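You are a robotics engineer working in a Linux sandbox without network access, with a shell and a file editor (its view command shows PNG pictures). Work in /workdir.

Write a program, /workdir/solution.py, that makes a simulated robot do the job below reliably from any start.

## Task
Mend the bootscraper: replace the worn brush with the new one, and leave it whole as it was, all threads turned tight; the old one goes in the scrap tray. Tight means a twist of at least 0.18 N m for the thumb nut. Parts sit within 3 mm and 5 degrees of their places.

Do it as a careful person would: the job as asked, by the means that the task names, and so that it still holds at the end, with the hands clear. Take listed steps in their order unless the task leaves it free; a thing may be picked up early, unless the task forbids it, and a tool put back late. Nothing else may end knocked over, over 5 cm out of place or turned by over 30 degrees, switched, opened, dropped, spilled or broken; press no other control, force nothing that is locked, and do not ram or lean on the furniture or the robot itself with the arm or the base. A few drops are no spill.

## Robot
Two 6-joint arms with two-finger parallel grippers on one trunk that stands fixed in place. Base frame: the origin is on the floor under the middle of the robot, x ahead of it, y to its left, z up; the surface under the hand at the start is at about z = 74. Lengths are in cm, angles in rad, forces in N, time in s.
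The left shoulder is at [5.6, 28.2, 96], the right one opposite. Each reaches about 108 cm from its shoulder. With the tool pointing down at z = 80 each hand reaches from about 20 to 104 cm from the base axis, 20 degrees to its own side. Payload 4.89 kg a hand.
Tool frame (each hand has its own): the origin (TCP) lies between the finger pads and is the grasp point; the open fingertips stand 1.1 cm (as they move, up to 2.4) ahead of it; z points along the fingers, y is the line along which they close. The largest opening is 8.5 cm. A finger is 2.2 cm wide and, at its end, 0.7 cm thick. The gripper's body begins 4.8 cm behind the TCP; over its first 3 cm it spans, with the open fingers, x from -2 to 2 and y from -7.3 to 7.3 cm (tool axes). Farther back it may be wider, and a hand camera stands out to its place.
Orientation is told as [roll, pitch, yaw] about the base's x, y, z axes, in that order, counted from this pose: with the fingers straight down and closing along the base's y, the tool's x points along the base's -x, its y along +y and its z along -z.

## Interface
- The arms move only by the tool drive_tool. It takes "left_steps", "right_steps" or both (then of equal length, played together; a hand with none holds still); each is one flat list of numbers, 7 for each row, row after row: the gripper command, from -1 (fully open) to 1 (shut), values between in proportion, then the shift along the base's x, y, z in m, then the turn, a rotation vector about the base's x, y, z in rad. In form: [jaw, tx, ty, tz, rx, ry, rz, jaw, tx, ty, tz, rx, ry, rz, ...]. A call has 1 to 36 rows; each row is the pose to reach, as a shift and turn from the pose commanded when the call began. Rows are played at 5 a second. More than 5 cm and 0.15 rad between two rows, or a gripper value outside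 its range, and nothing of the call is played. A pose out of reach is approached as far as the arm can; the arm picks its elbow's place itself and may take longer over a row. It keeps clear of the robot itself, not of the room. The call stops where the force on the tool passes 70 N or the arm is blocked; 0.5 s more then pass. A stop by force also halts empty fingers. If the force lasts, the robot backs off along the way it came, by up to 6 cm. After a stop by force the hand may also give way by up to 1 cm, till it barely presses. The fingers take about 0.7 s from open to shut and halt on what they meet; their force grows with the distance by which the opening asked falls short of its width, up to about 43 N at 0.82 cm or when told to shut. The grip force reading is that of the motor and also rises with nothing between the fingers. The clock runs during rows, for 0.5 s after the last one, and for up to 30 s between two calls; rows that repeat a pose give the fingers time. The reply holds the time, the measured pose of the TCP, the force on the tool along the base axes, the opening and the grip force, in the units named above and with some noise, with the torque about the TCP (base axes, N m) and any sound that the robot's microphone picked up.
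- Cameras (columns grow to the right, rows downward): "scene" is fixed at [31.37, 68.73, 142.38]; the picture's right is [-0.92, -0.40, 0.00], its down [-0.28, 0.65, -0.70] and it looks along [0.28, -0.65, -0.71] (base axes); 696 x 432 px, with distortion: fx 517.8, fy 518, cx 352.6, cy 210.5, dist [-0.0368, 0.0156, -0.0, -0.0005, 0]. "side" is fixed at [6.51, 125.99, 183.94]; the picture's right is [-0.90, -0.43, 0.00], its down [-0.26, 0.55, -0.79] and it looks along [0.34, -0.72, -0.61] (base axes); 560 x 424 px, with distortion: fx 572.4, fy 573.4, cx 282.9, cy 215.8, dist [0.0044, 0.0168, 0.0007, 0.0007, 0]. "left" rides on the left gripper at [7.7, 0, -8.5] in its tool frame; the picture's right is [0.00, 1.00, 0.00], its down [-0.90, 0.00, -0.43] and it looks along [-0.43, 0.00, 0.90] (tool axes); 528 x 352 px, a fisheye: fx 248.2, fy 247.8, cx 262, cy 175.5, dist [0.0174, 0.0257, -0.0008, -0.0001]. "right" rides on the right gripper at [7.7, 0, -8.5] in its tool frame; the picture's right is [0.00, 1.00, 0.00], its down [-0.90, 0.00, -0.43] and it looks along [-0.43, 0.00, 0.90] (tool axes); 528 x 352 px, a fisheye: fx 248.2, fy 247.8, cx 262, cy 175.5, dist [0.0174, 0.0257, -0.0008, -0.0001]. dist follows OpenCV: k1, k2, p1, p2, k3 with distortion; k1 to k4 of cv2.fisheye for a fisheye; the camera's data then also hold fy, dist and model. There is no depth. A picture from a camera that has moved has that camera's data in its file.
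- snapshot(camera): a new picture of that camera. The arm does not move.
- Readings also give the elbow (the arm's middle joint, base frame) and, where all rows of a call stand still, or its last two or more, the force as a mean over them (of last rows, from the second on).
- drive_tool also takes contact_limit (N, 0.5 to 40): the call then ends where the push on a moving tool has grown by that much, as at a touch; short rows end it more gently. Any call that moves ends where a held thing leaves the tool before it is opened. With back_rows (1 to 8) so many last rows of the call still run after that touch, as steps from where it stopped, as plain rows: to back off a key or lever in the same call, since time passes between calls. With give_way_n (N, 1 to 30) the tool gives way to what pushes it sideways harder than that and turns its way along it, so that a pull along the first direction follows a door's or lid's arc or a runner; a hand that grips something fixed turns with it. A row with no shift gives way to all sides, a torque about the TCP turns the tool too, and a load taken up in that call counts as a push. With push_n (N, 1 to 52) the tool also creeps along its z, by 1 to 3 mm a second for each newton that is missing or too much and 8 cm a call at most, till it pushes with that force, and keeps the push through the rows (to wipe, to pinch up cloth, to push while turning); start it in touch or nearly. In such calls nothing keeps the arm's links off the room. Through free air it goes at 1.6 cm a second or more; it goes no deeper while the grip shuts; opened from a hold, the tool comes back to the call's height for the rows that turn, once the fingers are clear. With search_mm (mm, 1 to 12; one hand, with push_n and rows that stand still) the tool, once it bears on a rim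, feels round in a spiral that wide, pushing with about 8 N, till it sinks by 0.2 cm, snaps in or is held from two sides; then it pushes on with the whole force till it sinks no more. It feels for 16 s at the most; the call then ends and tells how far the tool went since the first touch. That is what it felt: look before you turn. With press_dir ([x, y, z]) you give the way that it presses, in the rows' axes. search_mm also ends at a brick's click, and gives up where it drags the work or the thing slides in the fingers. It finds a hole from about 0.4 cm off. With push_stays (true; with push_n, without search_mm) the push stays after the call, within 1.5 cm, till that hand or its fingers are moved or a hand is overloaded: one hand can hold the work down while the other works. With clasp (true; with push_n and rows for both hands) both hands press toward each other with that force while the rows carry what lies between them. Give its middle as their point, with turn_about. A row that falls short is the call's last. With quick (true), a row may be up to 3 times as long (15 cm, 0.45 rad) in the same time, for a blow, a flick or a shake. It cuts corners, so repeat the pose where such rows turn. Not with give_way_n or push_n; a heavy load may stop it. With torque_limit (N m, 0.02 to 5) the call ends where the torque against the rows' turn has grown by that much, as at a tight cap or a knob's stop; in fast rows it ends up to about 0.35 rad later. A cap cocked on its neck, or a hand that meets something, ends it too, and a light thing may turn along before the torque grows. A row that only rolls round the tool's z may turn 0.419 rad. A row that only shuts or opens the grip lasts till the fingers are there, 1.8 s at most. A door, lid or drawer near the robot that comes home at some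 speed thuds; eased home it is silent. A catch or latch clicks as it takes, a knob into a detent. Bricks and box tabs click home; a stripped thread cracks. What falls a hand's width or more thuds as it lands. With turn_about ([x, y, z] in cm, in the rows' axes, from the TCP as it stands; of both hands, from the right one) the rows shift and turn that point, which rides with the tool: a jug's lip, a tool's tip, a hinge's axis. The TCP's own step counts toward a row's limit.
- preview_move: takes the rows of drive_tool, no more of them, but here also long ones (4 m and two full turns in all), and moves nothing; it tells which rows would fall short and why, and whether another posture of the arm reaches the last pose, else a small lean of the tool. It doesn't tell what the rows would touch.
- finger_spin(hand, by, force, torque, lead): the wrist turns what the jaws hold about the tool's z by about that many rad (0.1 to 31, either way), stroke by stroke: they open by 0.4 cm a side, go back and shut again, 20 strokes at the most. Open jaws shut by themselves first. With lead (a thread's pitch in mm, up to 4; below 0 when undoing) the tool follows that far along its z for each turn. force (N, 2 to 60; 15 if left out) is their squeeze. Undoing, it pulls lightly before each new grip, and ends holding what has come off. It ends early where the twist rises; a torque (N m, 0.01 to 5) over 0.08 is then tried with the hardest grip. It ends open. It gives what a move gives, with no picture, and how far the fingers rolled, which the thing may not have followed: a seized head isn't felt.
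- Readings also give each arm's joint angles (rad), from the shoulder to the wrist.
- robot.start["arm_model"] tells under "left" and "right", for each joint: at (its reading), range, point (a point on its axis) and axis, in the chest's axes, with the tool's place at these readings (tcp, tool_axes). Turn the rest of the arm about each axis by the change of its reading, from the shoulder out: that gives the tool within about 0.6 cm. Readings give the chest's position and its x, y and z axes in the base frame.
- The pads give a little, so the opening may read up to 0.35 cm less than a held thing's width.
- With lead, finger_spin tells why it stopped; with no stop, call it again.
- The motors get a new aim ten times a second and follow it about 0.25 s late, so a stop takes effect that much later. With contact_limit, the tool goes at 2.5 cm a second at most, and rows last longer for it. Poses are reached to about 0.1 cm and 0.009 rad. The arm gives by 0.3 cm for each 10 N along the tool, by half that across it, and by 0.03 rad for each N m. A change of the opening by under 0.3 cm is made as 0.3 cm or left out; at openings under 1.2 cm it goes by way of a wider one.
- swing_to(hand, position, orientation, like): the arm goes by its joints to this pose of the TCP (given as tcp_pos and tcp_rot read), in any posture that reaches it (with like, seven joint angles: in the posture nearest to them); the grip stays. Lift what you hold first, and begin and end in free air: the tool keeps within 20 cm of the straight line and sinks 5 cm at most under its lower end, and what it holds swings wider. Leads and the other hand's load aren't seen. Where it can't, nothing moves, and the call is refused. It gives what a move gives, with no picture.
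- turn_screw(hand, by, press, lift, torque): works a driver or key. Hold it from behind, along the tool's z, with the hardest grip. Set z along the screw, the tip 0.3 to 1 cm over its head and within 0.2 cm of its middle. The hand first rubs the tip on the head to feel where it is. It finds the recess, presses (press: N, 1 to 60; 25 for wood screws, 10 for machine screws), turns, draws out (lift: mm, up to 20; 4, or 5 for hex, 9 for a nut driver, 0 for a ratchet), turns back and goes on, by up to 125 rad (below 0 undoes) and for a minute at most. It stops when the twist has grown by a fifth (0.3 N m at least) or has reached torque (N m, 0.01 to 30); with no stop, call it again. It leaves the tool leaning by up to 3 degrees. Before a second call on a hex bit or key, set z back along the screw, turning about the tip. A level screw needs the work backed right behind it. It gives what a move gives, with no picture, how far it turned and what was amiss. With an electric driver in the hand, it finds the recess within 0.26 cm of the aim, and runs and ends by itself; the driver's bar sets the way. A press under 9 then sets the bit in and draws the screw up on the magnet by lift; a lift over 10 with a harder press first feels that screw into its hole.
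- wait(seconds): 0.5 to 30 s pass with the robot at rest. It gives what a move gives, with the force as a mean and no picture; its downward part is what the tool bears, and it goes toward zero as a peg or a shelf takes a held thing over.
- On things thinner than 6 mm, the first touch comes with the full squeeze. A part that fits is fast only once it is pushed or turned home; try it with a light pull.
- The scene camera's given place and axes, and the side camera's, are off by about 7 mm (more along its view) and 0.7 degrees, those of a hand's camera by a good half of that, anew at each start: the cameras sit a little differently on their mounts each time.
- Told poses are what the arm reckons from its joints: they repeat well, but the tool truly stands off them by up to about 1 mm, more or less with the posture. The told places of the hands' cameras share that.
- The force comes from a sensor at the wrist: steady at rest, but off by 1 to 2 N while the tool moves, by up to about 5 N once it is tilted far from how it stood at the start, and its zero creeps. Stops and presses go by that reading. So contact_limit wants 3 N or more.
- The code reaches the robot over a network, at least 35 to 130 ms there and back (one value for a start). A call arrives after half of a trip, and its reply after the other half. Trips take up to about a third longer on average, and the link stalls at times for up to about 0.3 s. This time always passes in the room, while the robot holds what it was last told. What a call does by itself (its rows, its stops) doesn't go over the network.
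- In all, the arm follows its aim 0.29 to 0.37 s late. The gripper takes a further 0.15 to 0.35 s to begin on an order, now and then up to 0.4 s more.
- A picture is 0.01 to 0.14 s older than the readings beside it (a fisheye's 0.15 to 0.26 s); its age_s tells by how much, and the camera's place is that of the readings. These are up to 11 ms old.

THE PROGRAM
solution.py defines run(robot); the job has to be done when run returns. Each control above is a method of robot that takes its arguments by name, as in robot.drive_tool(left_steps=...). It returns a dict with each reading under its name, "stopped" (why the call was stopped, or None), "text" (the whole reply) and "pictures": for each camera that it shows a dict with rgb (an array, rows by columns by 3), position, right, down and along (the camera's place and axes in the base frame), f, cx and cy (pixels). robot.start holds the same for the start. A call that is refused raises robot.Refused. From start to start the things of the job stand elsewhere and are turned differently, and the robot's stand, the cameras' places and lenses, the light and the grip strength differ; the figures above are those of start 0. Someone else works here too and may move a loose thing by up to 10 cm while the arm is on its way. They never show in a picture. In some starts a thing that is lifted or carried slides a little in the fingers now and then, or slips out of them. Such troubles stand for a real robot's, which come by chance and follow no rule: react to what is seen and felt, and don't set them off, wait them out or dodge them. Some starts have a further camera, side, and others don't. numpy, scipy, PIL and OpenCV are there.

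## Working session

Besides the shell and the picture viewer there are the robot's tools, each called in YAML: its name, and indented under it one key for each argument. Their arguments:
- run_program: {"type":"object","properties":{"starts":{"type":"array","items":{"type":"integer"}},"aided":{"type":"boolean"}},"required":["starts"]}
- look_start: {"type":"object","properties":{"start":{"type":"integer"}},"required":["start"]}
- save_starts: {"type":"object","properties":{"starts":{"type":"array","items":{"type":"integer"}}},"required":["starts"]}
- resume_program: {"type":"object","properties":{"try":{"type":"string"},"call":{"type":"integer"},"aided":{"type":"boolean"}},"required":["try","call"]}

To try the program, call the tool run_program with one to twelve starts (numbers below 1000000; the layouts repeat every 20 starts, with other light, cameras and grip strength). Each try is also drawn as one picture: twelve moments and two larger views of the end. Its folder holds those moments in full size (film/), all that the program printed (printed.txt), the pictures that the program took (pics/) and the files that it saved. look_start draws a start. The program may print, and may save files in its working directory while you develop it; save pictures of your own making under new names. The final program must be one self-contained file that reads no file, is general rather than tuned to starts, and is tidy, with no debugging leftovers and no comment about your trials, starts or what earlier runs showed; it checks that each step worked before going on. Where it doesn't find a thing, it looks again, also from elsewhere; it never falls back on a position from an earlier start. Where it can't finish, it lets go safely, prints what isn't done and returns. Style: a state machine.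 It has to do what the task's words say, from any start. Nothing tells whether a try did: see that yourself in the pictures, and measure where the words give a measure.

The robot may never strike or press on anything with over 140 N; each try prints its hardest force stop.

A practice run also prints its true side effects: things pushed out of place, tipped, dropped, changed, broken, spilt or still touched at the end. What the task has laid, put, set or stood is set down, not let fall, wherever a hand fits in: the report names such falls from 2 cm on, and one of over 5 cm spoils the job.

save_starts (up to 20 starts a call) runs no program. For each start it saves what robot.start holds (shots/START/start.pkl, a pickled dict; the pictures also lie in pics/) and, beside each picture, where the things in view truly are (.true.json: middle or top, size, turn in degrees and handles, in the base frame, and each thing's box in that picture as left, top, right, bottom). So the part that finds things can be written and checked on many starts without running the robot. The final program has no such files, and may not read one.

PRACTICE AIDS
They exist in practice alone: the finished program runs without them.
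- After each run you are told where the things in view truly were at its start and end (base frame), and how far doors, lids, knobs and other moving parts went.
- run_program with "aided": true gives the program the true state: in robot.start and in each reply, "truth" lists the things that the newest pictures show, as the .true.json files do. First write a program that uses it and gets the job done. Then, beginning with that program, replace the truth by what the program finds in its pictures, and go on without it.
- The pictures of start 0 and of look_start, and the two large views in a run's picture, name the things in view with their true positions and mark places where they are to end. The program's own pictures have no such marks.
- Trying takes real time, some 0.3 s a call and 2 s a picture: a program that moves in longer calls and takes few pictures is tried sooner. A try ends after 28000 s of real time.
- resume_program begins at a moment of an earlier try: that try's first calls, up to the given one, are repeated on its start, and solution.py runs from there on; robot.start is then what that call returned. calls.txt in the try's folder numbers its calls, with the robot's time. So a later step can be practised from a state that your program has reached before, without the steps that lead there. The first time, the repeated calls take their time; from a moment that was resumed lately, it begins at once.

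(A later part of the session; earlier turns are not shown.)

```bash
_T = open('trace.txt', 'w'); _LOG = []; _ST = {'clock': 0, 'truth': {}, 'job': None}
np.set_printoptions(precision=2, suppress=True, linewidth=250)
def _t(*a): _bi.print('%6.1f' % _ST['clock'], *a, file=_T, flush=True)
def print(*a): _t('PRINT', *a); _bi.print(int(_ST['clock']), *a)
def _p(p): return '[%.2f %.2f %.2f | %.1f %.1f %.2f]' % (*p.origin, *np.degrees([p.roll, p.pitch, p.yaw]))
Pose.__repr__ = _p
class _Robot:
    def __init__(s, r): s.r = r; s.start = r.start; s.Refused = r.Refused; s.n = 0
    def __getattr__(s, k):
        f = getattr(s.r, k)
        def g(**kw):
            s.n += 1
            rep = f(**kw); _ST['clock'] = rep.get('clock', _ST['clock'])
            h = kw.get('hand') or ('left' if 'left_steps' in kw else 'right')
            if k in ('drive_tool', 'finger_spin'):
                o = {a: b for a, b in kw.items() if not a.endswith('steps')}
                _t(' #%d' % s.n, k[:5], h[0], len(kw.get(h + '_steps', ())) // 7, o or '', rep[h + '_tcp_pos'], rep[h + '_tcp_rot'], 'F', rep[h + '_force'], 'M', rep[h + '_moment'], 'w', rep[h + '_gripper_width'], rep[h + '_finger_force'], rep['stopped'] or '', {a: b for a, b in rep.items() if not a.startswith(('left_', 'right_', 'chest')) and a not in ('text', 'stopped', 'clock', 'truth', 'pictures')} or '')
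            if k == 'snapshot':
                for t in rep.get('truth', []):
                    if 'centre' in t:
                        v = (t['centre'], t['yaw'], t.get('tilt'))
                        if _ST['truth'].get(t['name']) != v: _t('     TRUTH', t['name'], *v)
                        _ST['truth'][t['name']] = v
                _ST['last_truth'] = rep.get('truth')
            return rep
        return g
_look = Arm.look
def _look2(s):
    v = _look(s); _LOG.append(dict(cam=s.name, pic=v.picture, tool=v.tool.vector, width=s.opening, mount=s.camera.mount.copy(), seat=(s.camera.seat, s.camera.seat_axes), mat=s.camera.mat_colour, clock=_ST['clock'], truth=_ST.get('last_truth'), frame=_ST['job'].frame.vector, state=_ST.get('state')))
    _t('  look', len(_LOG) - 1, s.name, v.tool); return v
Arm.look = _look2
_fit = fit
def fit(views, outline, guess, *a, **k):
    r = _fit(views, outline, guess, *a, **k)
    n = [x for x, y in globals().items() if y is outline and x.endswith('OUTLINE')]
    _t('    fit', *n, '%.2f' % r.share, r.pose, 'moved', guess.inverse @ r.pose, '' if r.mount is None else r.mount * [1, 1, 1, 1e3, 1e3, 1e3]); return r
_search = search
def search(views, pattern, *a, **k):
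    r = _search(views, pattern, *a, **k)
    _t('    search', *[x for x, y in globals().items() if y is pattern and x.endswith('PATTERN')], '%.2f' % r[1], r[0]); return r
def _wrap(name):
    f = getattr(Job, name)
    def g(s, *a, **k):
        if not a and name in _STATES: _ST['state'] = name
        _t('>>' if name in _STATES else '>', name, *[getattr(x, 'name', x) for x in a if not isinstance(x, (View, list))])
        r = f(s, *a, **k)
        if 'held' in name or 'carry_nut' in name: _t('  hold', s.hold)
        return r
    g.__name__ = name; setattr(Job, name, g)
import inspect as _in
_STATES = [n for n, f in vars(Job).items() if callable(f) and not n.startswith('_') and n != 'run' and len(_in.signature(f).parameters) == 1 and n not in ('nut_on_stud', 'straddle_nut', 'grasp_nut')]
for _n, _f in list(vars(Job).items()):
    if _n in _STATES or _n.startswith(('find', 'carry', 'grasp', 'set_down', 'thread', 'lower', 'straddle', 'try_', 'look_at', 'track', 'check', 'calibrate')): _wrap(_n)
def run(robot):
    try:
        _ST['job'] = Job(_Robot(robot)); _ST['job'].run()
    except Exception:
        _t(_tb.format_exc()); raise
    finally:
        _pk.dump(_LOG, open('log.pkl', 'wb'))
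EOF
cat > build.sh <<'EOF'
#!/bin/bash
# ./build.sh [dev files...]
cd /workdir
python3 - "$@" <<'PY'
import sys,glob
s='\n\n\n'.join(open(f).read().strip('\n') for f in sorted(glob.glob('src/*.py')))+'\n'
for f in sys.argv[1:]: s+=open(f).read()
open('solution.py','w').write(s)
PY
python3 -c "import solution" && wc -l solution.py; rm -f trace.txt; rm -rf __pycache__
EOF
chmod +x build.sh; ./build.sh dev/wrap.py
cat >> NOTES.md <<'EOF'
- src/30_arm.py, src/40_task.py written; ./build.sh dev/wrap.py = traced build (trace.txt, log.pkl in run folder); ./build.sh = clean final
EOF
```

```text
1199 solution.py
```

run_program:
  starts: [0]
  aided: true

```text
start 0: the program ran to its end; ended at 617 s after 218 calls; force stops 0; side effects: none; picture: runs/011_start0/film.png
truly, at the start (base frame, cm): scraper frame middle [60.2, 5.3, 79.8], turned -98.0 degrees; new brush middle [58.1, -24.5, 76.6], turned -123.0 degrees; thumb nut middle [58.6, -6.1, 79.0], turned -98.0 degrees; worn brush middle [60.2, 5.3, 78.6], turned -98.0 degrees; scrap tray top [64.2, 34.0, 75.0], turned -2.0 degrees; scrap tray middle [64.2, 34.0, 75.9], turned -2.0 degrees; scraper kit board middle [63.4, 8.0, 74.3], turned -92.0 degrees
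truly, at the end (base frame, cm): scraper frame middle [60.2, 5.3, 79.8], turned -98.0 degrees; new brush middle [60.3, 5.3, 78.6], turned -98.0 degrees; thumb nut middle [52.3, -6.3, 77.4], turned -164.0 degrees; worn brush middle [64.0, 34.0, 77.0], turned -2.0 degrees; scrap tray top [64.2, 34.0, 75.0], turned -2.0 degrees; scrap tray middle [64.2, 34.0, 75.9], turned -2.0 degrees
305 unscrew_nut: the nut didn't come off
597 look_at_nut_to_fit: there is no room for a grip
600 look_at_nut_to_fit: there is no room for a grip
603 look_at_nut_to_fit: there is no room for a grip
605 look_at_nut_to_fit: there is no room for a grip
608 look_at_nut_to_fit: there is no room for a grip
610 look_at_nut_to_fit: there is no room for a grip
613 look_at_nut_to_fit: there is no room for a grip
616 Not done: the nut isn't tightened on the new brush
```

```bash
cd /workdir && cut -c1-260 runs/011_start0/trace.txt | sed -n '1,150p'
```

```text
   0.0 >> survey
   0.0     search FRAME_PATTERN 0.90 [60.00 5.50 76.60 | 0.0 0.0 84.00]
   0.0     search FRAME_PATTERN 0.94 [59.50 8.00 76.60 | 0.0 0.0 81.00]
   2.3  #1 drive l 7  [50.01, 41.97, 106.0] [-0.002, -0.002, 0.0] F [0.8, -1.3, -0.1] M [0.19, 0.11, 0.0] w 8.51 0.0  {"left joints allow a turn about the tool's z of": [2.618, -3.316]}
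   2.3 > find right scraper
   5.6  #2 drive r 13  [58.81, 4.05, 98.96] [0.004, 0.0, 1.415] F [-0.3, 0.0, -0.6] M [0.01, -0.04, 0.01] w 8.51 0.1  {"right joints allow a turn about the tool's z of": [3.84, -2.094]}
   6.8      TRUTH scraper frame [60.2, 5.3, 79.8] -98.0 0
   6.8      TRUTH new brush [58.1, -24.5, 76.6] -123.0 0
   6.8      TRUTH thumb nut [58.6, -6.1, 79.0] -98.0 0
   6.8      TRUTH worn brush [60.2, 5.3, 78.6] -98.0 0
   6.8      TRUTH scraper kit board [63.4, 8.0, 74.3] -92.0 0
   6.8      TRUTH scrap tray [64.2, 34.0, 75.9] -2.0 0
   6.8      TRUTH scraper leaflet [95.2, -0.1, 87.3] -100.0 0
   6.8   look 0 right [58.82 4.04 98.98 | 0.1 0.0 81.07]
   6.8     fit BOARD_OUTLINE 0.00 [59.50 8.00 76.60 | 0.0 0.0 81.00] moved [0.00 0.00 0.00 | 0.0 0.0 0.00] 
   6.8     search FRAME_PATTERN 0.95 [59.50 4.80 76.60 | 0.0 0.0 84.00]
   8.1  #5 drive r 2  [59.08, 0.85, 99.0] [0.004, -0.002, 1.462] F [-0.3, 0.4, -0.4] M [-0.06, -0.03, 0.0] w 8.51 0.2  {"right joints allow a turn about the tool's z of": [4.014, -1.92]}
   9.2   look 1 right [59.08 0.85 99.00 | 0.2 0.0 83.77]
   9.2     search FRAME_PATTERN 0.92 [59.90 4.80 76.60 | 0.0 0.0 81.00]
   9.2     fit BOARD_OUTLINE 0.96 [59.82 4.85 76.60 | 0.0 -0.0 81.61] moved [0.04 0.08 0.00 | 0.0 -0.0 0.61] 
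   9.2     search NUT_PATTERN 0.15 [60.00 14.73 79.80 | 0.0 0.0 0.00]
   9.2     search NUT_PATTERN 0.99 [58.15 -6.53 79.80 | 0.0 0.0 0.00]
   9.2 >> calibrate_fitter
   9.2 > calibrate right
   9.2 > find right scraper
  10.6  #8 drive r 2  [59.24, 0.93, 99.0] [0.003, 0.0, 1.428] F [-0.4, -0.2, -0.6] M [0.03, -0.05, -0.01] w 8.51 0.0  {"right joints allow a turn about the tool's z of": [4.014, -2.094]}
  11.7   look 2 right [59.23 0.93 99.01 | 0.2 0.0 81.82]
  11.7     fit BOARD_OUTLINE 1.00 [59.82 4.86 76.60 | -0.0 0.0 -98.36] moved [-0.01 -0.00 0.00 | -0.0 0.0 0.03] 
  15.5  #11 drive r 14  [59.67, 4.1, 95.05] [-0.002, 0.004, -0.204] F [0.1, -0.2, 0.4] M [0.04, 0.0, 0.01] w 8.51 0.0  {"right joints allow a turn about the tool's z of": [2.269, -3.665]}
  19.0  #12 drive r 14  [60.2, 7.11, 91.52] [-0.004, 0.001, -1.716] F [-0.4, -0.4, -0.1] M [0.07, -0.06, 0.02] w 8.51 0.1  {"right joints allow a turn about the tool's z of": [0.698, -5.236]}
  20.2   look 3 right [60.20 7.11 91.52 | -0.2 0.1 -98.32]
  24.1  #15 drive r 15  [63.08, 13.43, 91.49] [-0.005, -0.002, -0.147] F [-0.5, 0.0, -0.3] M [0.01, -0.09, -0.01] w 8.51 0.0  {"right joints allow a turn about the tool's z of": [2.269, -3.665]}
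  25.2   look 4 right [63.09 13.42 91.51 | -0.3 -0.1 -8.42]
  27.1  #18 drive r 5  [61.73, 4.59, 102.99] [-0.002, 0.001, -0.146] F [-0.4, 0.5, 0.3] M [-0.07, -0.05, 0.0] w 8.51 0.0  {"right joints allow a turn about the tool's z of": [2.269, -3.665]}
  28.3   look 5 right [61.74 4.59 102.96 | -0.2 0.1 -8.48]
  30.2  #21 drive r 5  [60.48, -4.34, 91.53] [-0.002, 0.001, -0.148] F [-0.3, 0.3, 0.2] M [-0.02, -0.03, 0.01] w 8.51 0.1  {"right joints allow a turn about the tool's z of": [2.443, -3.491]}
  31.3   look 6 right [60.48 -4.32 91.53 | -0.2 0.1 -8.48]
  35.2  #24 drive r 15  [59.47, 2.61, 91.45] [0.005, -0.004, 1.428] F [-0.5, -0.3, 0.1] M [0.04, -0.08, 0.0] w 8.51 0.1  {"right joints allow a turn about the tool's z of": [3.84, -2.094]}
  36.4   look 7 right [59.48 2.60 91.46 | 0.3 -0.2 81.70]
  36.4     fit BOARD_OUTLINE 0.97 [60.19 5.28 76.60 | -0.0 0.0 -98.21] moved [-0.46 0.31 0.00 | -0.0 0.0 0.15] [-0.3   0.15  0.37 -3.91  0.02 -3.07]
  36.4 >> look_at_nut_to_remove
  36.4 > find right nut
  38.5  #27 drive r 5  [57.59, -10.51, 98.98] [-0.001, 0.0, 1.426] F [-0.6, 0.3, 0.3] M [-0.02, -0.09, -0.01] w 8.51 0.1  {"right joints allow a turn about the tool's z of": [4.014, -1.92]}
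  39.6   look 8 right [57.59 -10.51 98.99 | -0.1 0.1 81.70]
  39.6     fit NUT_OUTLINE 1.00 [58.56 -6.03 79.49 | -0.0 0.0 81.61] moved [0.56 -0.34 -0.31 | -0.0 0.0 0.00] 
  39.6 > track_frame right
  39.6     fit BOARD_OUTLINE 1.00 [60.17 5.20 76.60 | -0.0 0.0 -98.21] moved [0.08 -0.01 -0.00 | 0.0 0.0 -0.00] 
  39.6 >> unscrew_nut
  39.6 > straddle_nut
  42.0  #30 drive r 4  [58.58, -6.03, 89.51] [0.002, 0.005, 1.428] F [-0.3, -0.2, 0.4] M [0.04, -0.04, 0.01] w 4.2 0.1  {"right joints allow a turn about the tool's z of": [4.014, -1.92]}
  45.3  #31 drive r 8 {'contact_limit': 6} [58.6, -6.0, 83.52] [0.002, 0.005, 1.428] F [-0.6, 0.0, 0.2] M [0.01, -0.09, 0.01] w 4.2 0.0  {"right joints allow a turn about the tool's z of": [4.014, -1.92]}
  46.4   look 9 right [58.60 -6.00 83.53 | 0.1 0.3 81.82]
  46.4     search NUT_PATTERN 0.92 [58.46 -6.63 79.49 | 0.0 0.0 81.61]
  46.4     fit NUT_OUTLINE 1.00 [58.54 -6.03 79.70 | -0.2 -0.5 81.62] moved [-0.00 0.02 0.20 | -0.1 -0.5 0.00] 
  49.5  #34 drive r 11 {'contact_limit': 5} [58.6, -6.05, 80.66] [0.002, 0.005, 1.428] F [-0.3, -0.1, 0.3] M [0.02, -0.04, 0.02] w 4.2 0.1  {"right joints allow a turn about the tool's z of": [4.014, -1.92]}
 115.5  #35 finge r 0 {'hand': 'right', 'by': -25.0, 'lead': -1.25, 'force': 25, 'torque': 1.0} [58.51, -6.09, 81.09] [-0.004, -0.007, 2.995] F [-0.6, -0.1, -0.2] M [0.03, -0.08, 0.01] w 3.96 0.0  {'fingers rolled': -14.137, 'strokes': 6}
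 179.5  #36 finge r 0 {'hand': 'right', 'by': -25.0, 'lead': -1.25, 'force': 25, 'torque': 1.0} [58.57, -6.09, 81.43] [0.016, -0.014, 2.993] F [-0.6, 0.2, -0.3] M [-0.02, -0.08, 0.0] w 4.07 0.1  {'fingers rolled': -12.566, 'strokes': 5}
 243.5  #37 finge r 0 {'hand': 'right', 'by': -25.0, 'lead': -1.25, 'force': 25, 'torque': 1.0} [58.57, -6.09, 81.64] [0.009, -0.009, 2.99] F [-0.2, -0.2, 0.0] M [0.01, -0.03, 0.03] w 4.07 0.0  {'fingers rolled': -12.566, 'strokes': 5}
 305.8  #38 finge r 0 {'hand': 'right', 'by': -25.0, 'lead': -1.25, 'force': 25, 'torque': 1.0} [58.46, -6.11, 81.78] [0.0, -0.002, 2.971] F [-0.3, -0.2, 0.2] M [0.02, -0.05, 0.01] w 4.07 0.0  {'fingers rolled': -9.425, 'strokes': 6}
 305.8 PRINT unscrew_nut: the nut didn't come off
 305.8 >> look_at_nut_to_remove
 305.8 > find right nut
 307.4  #39 drive r 4  [58.47, -6.12, 89.56] [0.0, -0.002, 2.971] F [-0.2, -0.5, -0.5] M [0.07, -0.02, 0.0] w 4.07 0.1  {"right joints allow a turn about the tool's z of": [5.585, -0.349]}
 310.9  #40 drive r 14  [57.96, -9.93, 99.03] [0.005, -0.003, 1.428] F [-0.3, 0.0, 0.0] M [0.0, -0.04, 0.0] w 8.51 0.3  {"right joints allow a turn about the tool's z of": [4.014, -1.92]}
 312.1      TRUTH thumb nut [58.5, -6.1, 79.7] 76.0 0
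 312.1   look 10 right [57.96 -9.93 99.02 | 0.3 -0.2 81.82]
 312.1     fit NUT_OUTLINE 0.98 [58.55 -5.81 79.78 | -0.1 -0.1 81.61] moved [0.22 0.03 0.08 | 0.1 0.4 0.00] 
 312.1 > track_frame right
 312.1     fit BOARD_OUTLINE 0.97 [60.17 5.11 76.60 | -0.0 0.0 -98.45] moved [0.09 0.01 -0.00 | 0.0 0.0 -0.24] 
 312.1 >> unscrew_nut
 312.1 > straddle_nut
 314.5  #43 drive r 4  [58.55, -5.84, 89.49] [0.002, -0.004, 1.419] F [-0.1, 0.2, 0.3] M [-0.03, -0.02, 0.03] w 4.2 0.1  {"right joints allow a turn about the tool's z of": [4.014, -1.92]}
 317.8  #44 drive r 7 {'contact_limit': 6} [58.59, -5.84, 83.79] [0.002, -0.004, 1.419] F [0.0, -0.6, 0.9] M [0.09, 0.01, 0.02] w 4.2 0.0  {"right joints allow a turn about the tool's z of": [4.014, -1.92]}
 318.9   look 11 right [58.59 -5.84 83.80 | 0.1 -0.2 81.30]
 318.9     search NUT_PATTERN 0.95 [58.45 -6.41 79.78 | 0.0 0.0 81.61]
 318.9     fit NUT_OUTLINE 0.92 [58.49 -6.05 80.44 | -0.4 -0.0 81.61] moved [-0.24 0.02 0.65 | -0.3 0.1 0.00] 
 318.9     fit NUT_OUTLINE 0.18 [58.48 -6.15 79.03 | 0.1 0.1 81.61] moved [0.26 0.01 -0.75 | 0.1 0.1 -0.00] 
 318.9     fit NUT_OUTLINE 0.93 [58.49 -6.05 80.44 | -0.3 0.1 81.61] moved [0.36 0.01 -0.04 | -0.3 0.1 0.00] 
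 318.9     fit NUT_OUTLINE 0.30 [58.45 -5.50 78.08 | 0.1 0.2 81.61] moved [0.90 0.13 -1.01 | 0.1 0.2 0.00] 
 321.9  #47 drive r 10 {'contact_limit': 5} [58.47, -6.06, 81.45] [0.002, -0.004, 1.419] F [-0.4, -0.3, 0.4] M [0.03, -0.05, 0.02] w 4.2 0.0  {"right joints allow a turn about the tool's z of": [4.014, -1.92]}
 342.6  #48 finge r 0 {'hand': 'right', 'by': -25.0, 'lead': -1.25, 'force': 25, 'torque': 1.0} [58.43, -6.08, 82.0] [0.003, 0.0, 2.995] F [-0.4, -0.1, -0.9] M [0.02, -0.07, 0.01] w 2.68 42.9 it has come off its thread and is still held {'fingers rolled': -4.7
 344.0  #49 drive r 3  [58.43, -6.08, 81.99] [0.003, 0.0, 2.995] F [-0.4, 0.4, -1.1] M [-0.06, -0.06, 0.01] w 2.68 43.0  {"right joints allow a turn about the tool's z of": [5.585, -0.349]}
 344.0 >> lay_nut_aside
 344.0 > carry_nut [52.23 -6.14 78.20 | 0.0 -0.0 81.55]
 345.1  #50 drive r 2 {'contact_limit': 12} [58.42, -6.09, 82.5] [0.003, 0.0, 2.995] F [-0.5, -0.4, -0.9] M [0.05, -0.07, 0.0] w 2.68 43.1  {"right joints allow a turn about the tool's z of": [5.585, -0.349]}
 348.9  #51 drive r 15 {'contact_limit': 8} [52.23, -6.07, 82.47] [-0.003, 0.002, 1.431] F [0.1, -0.1, -0.2] M [0.02, 0.04, 0.01] w 2.68 42.9  {"right joints allow a turn about the tool's z of": [4.014, -1.92]}
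 350.0      TRUTH thumb nut [52.3, -6.2, 80.7] -164.0 0
 350.0   look 12 right [52.23 -6.07 82.45 | -0.2 0.1 81.47]
 350.0     search NUT_PATTERN 0.71 [51.63 -6.67 81.45 | 0.0 0.0 81.47]
 350.0     fit NUT_OUTLINE 0.92 [52.23 -6.05 81.39 | 0.2 0.1 81.47] moved [0.02 0.01 -0.06 | 0.4 -0.0 0.00] 
 350.0     fit NUT_OUTLINE 0.45 [52.25 -5.76 79.82 | 0.0 0.0 81.47] moved [0.99 -0.47 -1.63 | 0.0 0.0 -0.00] 
 350.0     fit NUT_OUTLINE 0.84 [52.23 -6.05 81.38 | 0.3 -0.0 81.47] moved [0.71 -0.50 -0.77 | 0.3 -0.0 0.00] 
 350.0     fit NUT_OUTLINE 0.45 [52.25 -5.75 79.81 | 0.0 0.0 81.47] moved [1.00 -0.47 -0.94 | 0.0 0.0 -0.00] 
 351.5  #54 drive r 2  [52.32, -6.18, 82.56] [-0.004, 0.002, 1.422] F [-0.7, 0.0, -0.4] M [0.01, -0.1, 0.01] w 2.68 42.7  {"right joints allow a turn about the tool's z of": [4.014, -1.92]}
 351.5   hold [0.02 0.01 -1.06 | 0.0 0.0 0.00]
 351.5 > set_down right [52.23 -6.14 78.20 | 0.0 -0.0 81.55] 4.2
 353.6  #55 drive r 7 {'contact_limit': 5} [52.27, -6.19, 80.32] [-0.004, 0.002, 1.422] F [-0.1, -0.1, 0.0] M [0.02, -0.02, 0.01] w 2.68 43.2  {"right joints allow a turn about the tool's z of": [4.014, -1.92]}
 356.8  #56 drive r 17 {'contact_limit': 4} [52.3, -6.19, 79.12] [-0.004, 0.002, 1.422] F [-0.2, 0.3, 0.8] M [0.0, -0.05, 0.01] w 2.68 42.4 stopped in row 13 (right hand): the force on the tool changed by as much as was asked; the commanded pose now lies on th
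 358.6  #57 drive r 3  [52.3, -6.19, 79.13] [-0.004, 0.002, 1.422] F [-0.5, 0.2, 0.5] M [-0.03, -0.06, 0.01] w 4.25 0.1  {"right joints allow a turn about the tool's z of": [4.014, -1.92]}
 358.6 >> look_at_nut_to_remove
 358.6 > find right nut
 360.3  #58 drive r 5  [52.25, -6.15, 89.49] [-0.004, 0.002, 1.422] F [-0.5, 0.1, -0.4] M [0.0, -0.05, 0.0] w 4.25 0.2  {"right joints allow a turn about the tool's z of": [4.014, -1.92]}
 362.5  #59 drive r 4  [51.59, -10.06, 99.01] [0.007, -0.002, 1.423] F [0.0, -0.1, -0.6] M [0.02, 0.0, 0.0] w 8.51 0.1  {"right joints allow a turn about the tool's z of": [4.014, -1.92]}
 363.6      TRUTH thumb nut [52.3, -6.3, 77.4] -164.0 0
 363.6   look 13 right [51.59 -10.06 99.01 | 0.4 -0.1 81.53]
 363.6     fit NUT_OUTLINE 1.00 [52.35 -5.96 77.35 | 0.0 0.4 81.55] moved [0.19 -0.09 -0.85 | 0.0 0.4 0.00] 
 363.6 > track_frame right
 363.6     fit BOARD_OUTLINE 1.00 [60.17 5.02 76.60 | -0.0 0.0 -98.48] moved [0.09 0.02 -0.00 | -0.0 0.0 -0.03] 
 363.6 >> calibrate_remover
 367.2  #62 drive r 13  [50.0, -42.0, 106.05] [0.002, -0.005, 0.002] F [-0.3, 0.5, -0.1] M [-0.08, -0.03, 0.0] w 8.51 0.0  {"right joints allow a turn about the tool's z of": [3.316, -2.618]}
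 367.2 > calibrate left
 367.2 > find left scraper
 371.1  #63 drive l 16  [60.68, 8.95, 99.02] [-0.003, -0.002, -1.723] F [-0.2, -1.1, 0.0] M [0.16, -0.01, -0.01] w 8.51 0.0  {"left joints allow a turn about the tool's z of": [1.571, -4.363]}
 372.3   look 14 left [60.70 8.98 99.01 | -0.2 -0.1 -98.61]
 372.3     fit BOARD_OUTLINE 0.51 [60.22 5.08 76.60 | -0.0 0.0 -97.89] moved [-0.07 0.04 -0.00 | 0.0 0.0 0.60] 
 372.3     search FRAME_PATTERN 0.92 [60.17 5.82 76.60 | 0.0 0.0 81.00]
 372.3     fit BOARD_OUTLINE 0.51 [60.22 5.08 76.60 | -0.0 -0.0 82.11] moved [-0.72 -0.16 -0.00 | -0.0 -0.0 1.11] 
 372.3     fit BOARD_OUTLINE 0.51 [59.86 5.13 76.60 | -0.0 -0.0 81.97] moved [0.07 0.20 -0.00 | -0.0 -0.0 0.97] 
 372.3     fit BOARD_OUTLINE 0.47 [60.01 5.77 76.60 | 0.0 -0.0 82.26] moved [-0.88 0.15 -0.00 | 0.0 -0.0 1.26] 
 376.4  #66 drive l 15  [56.25, 5.57, 106.02] [0.0, -0.004, -0.148] F [-0.4, -0.1, -1.0] M [0.04, -0.04, -0.01] w 8.51 0.1  {"left joints allow a turn about the tool's z of": [3.316, -2.793]}
 377.6   look 15 left [56.26 5.58 106.00 | 0.0 -0.2 -8.48]
 377.6     fit BOARD_OUTLINE 0.47 [59.78 4.84 76.60 | -0.0 0.0 -97.80] moved [0.23 -0.36 -0.00 | -0.0 -0.0 0.68] 
 377.6     search FRAME_PATTERN 0.99 [59.77 5.02 76.60 | 0.0 0.0 81.00]
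 381.8  #69 drive l 15  [60.42, 8.98, 99.02] [0.004, 0.004, -1.726] F [-0.5, -1.3, -0.5] M [0.19, -0.04, -0.01] w 8.51 0.1  {"left joints allow a turn about the tool's z of": [1.571, -4.363]}
 382.9   look 16 left [60.44 8.99 99.02 | 0.1 0.1 -98.89]
 382.9     search FRAME_PATTERN 0.91 [60.17 5.82 76.60 | 0.0 0.0 81.00]
 382.9     fit BOARD_OUTLINE 0.32 [59.78 5.40 76.60 | -0.0 -0.0 79.89] moved [-0.48 0.32 -0.00 | -0.0 -0.0 -1.11] 
 382.9     fit BOARD_OUTLINE 0.51 [60.22 5.07 76.60 | -0.0 -0.0 82.20] moved [0.07 -0.16 -0.00 | -0.0 -0.0 1.20] 
 382.9     fit BOARD_OUTLINE 0.46 [59.96 5.75 76.60 | 0.0 -0.0 82.06] moved [-0.90 0.20 0.00 | 0.0 -0.0 1.06] 
 387.2  #72 drive l 16  [51.05, 30.02, 105.99] [-0.004, 0.0, 0.004] F [-0.4, -2.0, -0.3] M [0.3, -0.06, -0.01] w 8.51 0.1  {"left joints allow a turn about the tool's z of": [2.967, -2.967]}
 388.3   look 17 left [51.05 30.01 105.98 | -0.1 0.0 0.11]
 388.3     fit BOARD_OUTLINE 0.72 [60.07 5.52 76.60 | -0.0 0.0 -97.52] moved [-0.48 -0.18 -0.00 | -0.0 0.0 0.97] 
 388.3     search FRAME_PATTERN 0.95 [60.20 6.00 76.60 | 0.0 0.0 81.00]
 392.5  #75 drive l 16  [60.79, 9.98, 99.01] [0.002, -0.002, -1.729] F [0.1, -0.5, 0.3] M [0.07, 0.04, 0.0] w 8.51 0.1  {"left joints allow a turn about the tool's z of": [1.571, -4.363]}
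 393.6   look 18 left [60.79 9.97 99.00 | 0.1 -0.1 -99.01]
 393.6     search FRAME_PATTERN 0.91 [60.20 5.60 76.60 | 0.0 0.0 84.00]
 393.6     fit BOARD_OUTLINE 0.52 [60.25 5.11 76.60 | -0.0 -0.0 82.11] moved [-0.48 -0.10 -0.00 | -0.0 -0.0 -1.89] 
 393.6     fit BOARD_OUTLINE 0.52 [60.25 5.11 76.60 | -0.0 -0.0 82.11] moved [0.32 -0.10 -0.00 | -0.0 -0.0 -1.89] 
 393.6     fit BOARD_OUTLINE 0.48 [60.05 5.76 76.60 | 0.0 -0.0 82.31] moved [-0.65 0.17 -0.00 | 0.0 -0.0 -1.69] 
 397.9  #78 drive l 16  [70.97, 29.95, 105.96] [-0.006, 0.002, -0.004] F [-0.8, -1.4, 0.6] M [0.2, -0.12, -0.01] w 8.51 0.1  {"left joints allow a turn about the tool's z of": [2.967, -2.967]}
 399.1   look 19 left [70.97 29.95 105.97 | -0.3 0.1 -0.29]
 399.1     fit BOARD_OUTLINE 0.85 [60.49 5.11 76.60 | -0.0 0.0 -97.82] moved [-0.14 0.30 -0.00 | -0.0 0.0 0.67] 
 402.6  #81 drive l 13  [60.14, 2.84, 91.5] [0.005, 0.0, 1.438] F [-0.1, -1.0, 0.3] M [0.16, 0.0, 0.01] w 8.51 0.0  {"left joints allow a turn about the tool's z of": [4.887, -1.047]}
 403.8   look 20 left [60.14 2.84 91.50 | 0.3 0.0 82.33]
 407.7  #84 drive l 15  [63.68, 13.81, 91.53] [-0.004, 0.0, -0.138] F [-0.9, -0.7, -0.1] M [0.12, -0.14, 0.0] w 8.51 0.0  {"left joints allow a turn about the tool's z of": [3.142, -2.793]}
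 408.8   look 21 left [63.68 13.79 91.53 | -0.2 0.0 -7.91]
 410.7  #87 drive l 5  [62.42, 4.83, 103.01] [-0.004, 0.0, -0.138] F [0.1, -0.7, -0.4] M [0.12, 0.01, -0.03] w 8.51 0.1  {"left joints allow a turn about the tool's z of": [3.316, -2.793]}
 411.9   look 22 left [62.43 4.84 103.01 | -0.2 0.0 -7.91]
 413.7  #90 drive l 5  [61.27, -4.05, 91.51] [0.0, 0.002, -0.138] F [0.7, -0.6, 0.2] M [0.1, 0.12, 0.0] w 8.51 0.0  {"left joints allow a turn about the tool's z of": [3.316, -2.618]}
 414.9   look 23 left [61.26 -4.06 91.54 | 0.0 0.1 -7.91]
```

```bash
cd /workdir && ls && cat build.sh && wc -l src/*.py && cat src/10_base.py
```

```text
build.sh
dev
pics
runs
shots
solution.py
src
start0
v
#!/bin/bash
# ./build.sh [dev files...]
cd /workdir
python3 - "$@" <<'PY'
import sys,glob
s='\n\n\n'.join(open(f).read().strip('\n') for f in sorted(glob.glob('src/*.py')))+'\n'
for f in sys.argv[1:]: s+=open(f).read()
open('solution.py','w').write(s)
PY
python3 -c "import solution" && wc -l solution.py; rm -f trace.txt; rm -rf __pycache__
  130 src/10_base.py
  337 src/20_vision.py
  161 src/30_arm.py
  501 src/40_task.py
 1129 total
"""Mend the bootscraper: swap its worn brush for the new one.

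A state machine. The hand cameras find the parts by their colours and
outlines, and calibrate their own mounts on the scraper's board. Every state
checks its result and names the next state. Lengths are in cm, angles in rad.
"""
from collections import Counter, namedtuple

import cv2
import numpy as np
from scipy.optimize import least_squares
from scipy.spatial.transform import Rotation

# The kit's measures.
TABLE_Z = 74.0
MAT = 0.6
BOARD_LENGTH, BOARD_WIDTH, BOARD_HEIGHT, BOARD_BEVEL = 30.0, 18.0, 2.0, 0.17
WALL_END, WALL_INSIDE, WALL_OUTSIDE, WALL_HEIGHT = 6.3, 4.6, 8.6, 8.5
HOLE_AT, HOLE_RADIUS = 11.5, 0.475
STUD_HEIGHT, PIN_HEIGHT = 2.7, 1.4
BRUSH_LENGTH, BRUSH_WIDTH, BRUSH_BACK = 26.0, 4.0, 1.6
BRISTLE_END, BRISTLE_HEIGHT = 7.0, 2.4
NUT_RADIUS, NUT_BORE, NUT_HEIGHT = 1.38, 0.45, 1.6
TRAY_LENGTH, TRAY_WIDTH, TRAY_HEIGHT, TRAY_FLOOR = 29.0, 10.5, 2.6, 0.4
THREAD_PITCH_MM = 1.25

# The robot's measures.
TOOL_DOWN = np.diag([-1.0, 1.0, -1.0])
FULL_OPENING = 8.51
WRIST_ABOVE, WRIST_BEHIND, WRIST_ASIDE = 24.2, 10.0, 13.3
ARM_STRETCH, WRIST_RANGE = 80.8, 2.9

UP = np.array([0.0, 0.0, 1.0])


def wrap(angle):
    return (angle + np.pi) % (2 * np.pi) - np.pi


def heading(yaw):
    return np.array([np.cos(yaw), np.sin(yaw), 0.0])


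def turn(angles):
    """The rotation matrix of [roll, pitch, yaw]."""
    return Rotation.from_euler("xyz", angles).as_matrix()


def ramp(value, zero, one):
    return np.clip((value - zero) / (one - zero), 0.0, 1.0)


def at_height(point, z):
    return np.array([point[0], point[1], z])


def apart(a, b):
    """The distance between two points, seen from above."""
    return float(np.hypot(a[0] - b[0], a[1] - b[1]))


def fingertip(opening):
    """How far the fingertips stand ahead of the TCP."""
    return float(np.interp(opening, [0, 2.9, 4.25, 5.9, 8.5],
                           [2.37, 2.34, 2.18, 1.88, 1.05]))


class Pose:
    """A place and an orientation: of a hand, its TCP; of a thing, the middle of its top face."""

    def __init__(self, origin, yaw=0.0, pitch=0.0, roll=0.0):
        self.origin = np.array(origin, float)
        self.yaw, self.pitch, self.roll = float(yaw), float(pitch), float(roll)
        self.axes = turn([roll, pitch, yaw])

    @classmethod
    def from_vector(cls, v):
        return cls(v[:3], v[5], v[4], v[3])

    @classmethod
    def from_axes(cls, origin, axes):
        return cls.from_vector([*origin, *Rotation.from_matrix(axes).as_euler("xyz")])

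    @property
    def vector(self):
        return np.array([*self.origin, self.roll, self.pitch, self.yaw])

    @property
    def tilt(self):
        return float(np.arccos(np.clip(self.axes[2, 2], -1, 1)))

    @property
    def inverse(self):
        return Pose.from_axes(self.to_own([0, 0, 0]), self.axes.T)

    def __matmul__(self, inner):
        """The pose that inner describes in this pose's own frame."""
        return Pose.from_axes(self.to_base(inner.origin), self.axes @ inner.axes)

    def raised(self, height):
        return Pose(self.origin + height * UP, self.yaw, self.pitch, self.roll)

    def levelled(self, z=None):
        return Pose(self.origin if z is None else at_height(self.origin, z), self.yaw)

    def to_base(self, points):
        return self.origin + np.asarray(points, float) @ self.axes.T

    def to_own(self, points):
        return (np.asarray(points, float) - self.origin) @ self.axes

    def reversed(self):
        """The same place, counted from the other end."""
        return Pose(self.origin, wrap(self.yaw + np.pi), -self.pitch, -self.roll)

    def facing(self, yaw):
        """This pose or its reverse, whichever points more nearly along yaw."""
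        return self if np.cos(self.yaw - yaw) >= 0 else self.reversed()




def path_through(poses, step, turn_step=0.12):
    """The poses after the first, with as many between them as such steps need."""
    path = []
    for start, end in zip(poses, poses[1:]):
        change = end.vector - start.vector
        count = int(max(np.linalg.norm(change[:3]) / step, np.linalg.norm(change[3:]) / turn_step)) + 1
        path += [Pose.from_vector(start.vector + change * (k + 1) / count) for k in range(count)]
    return path
```

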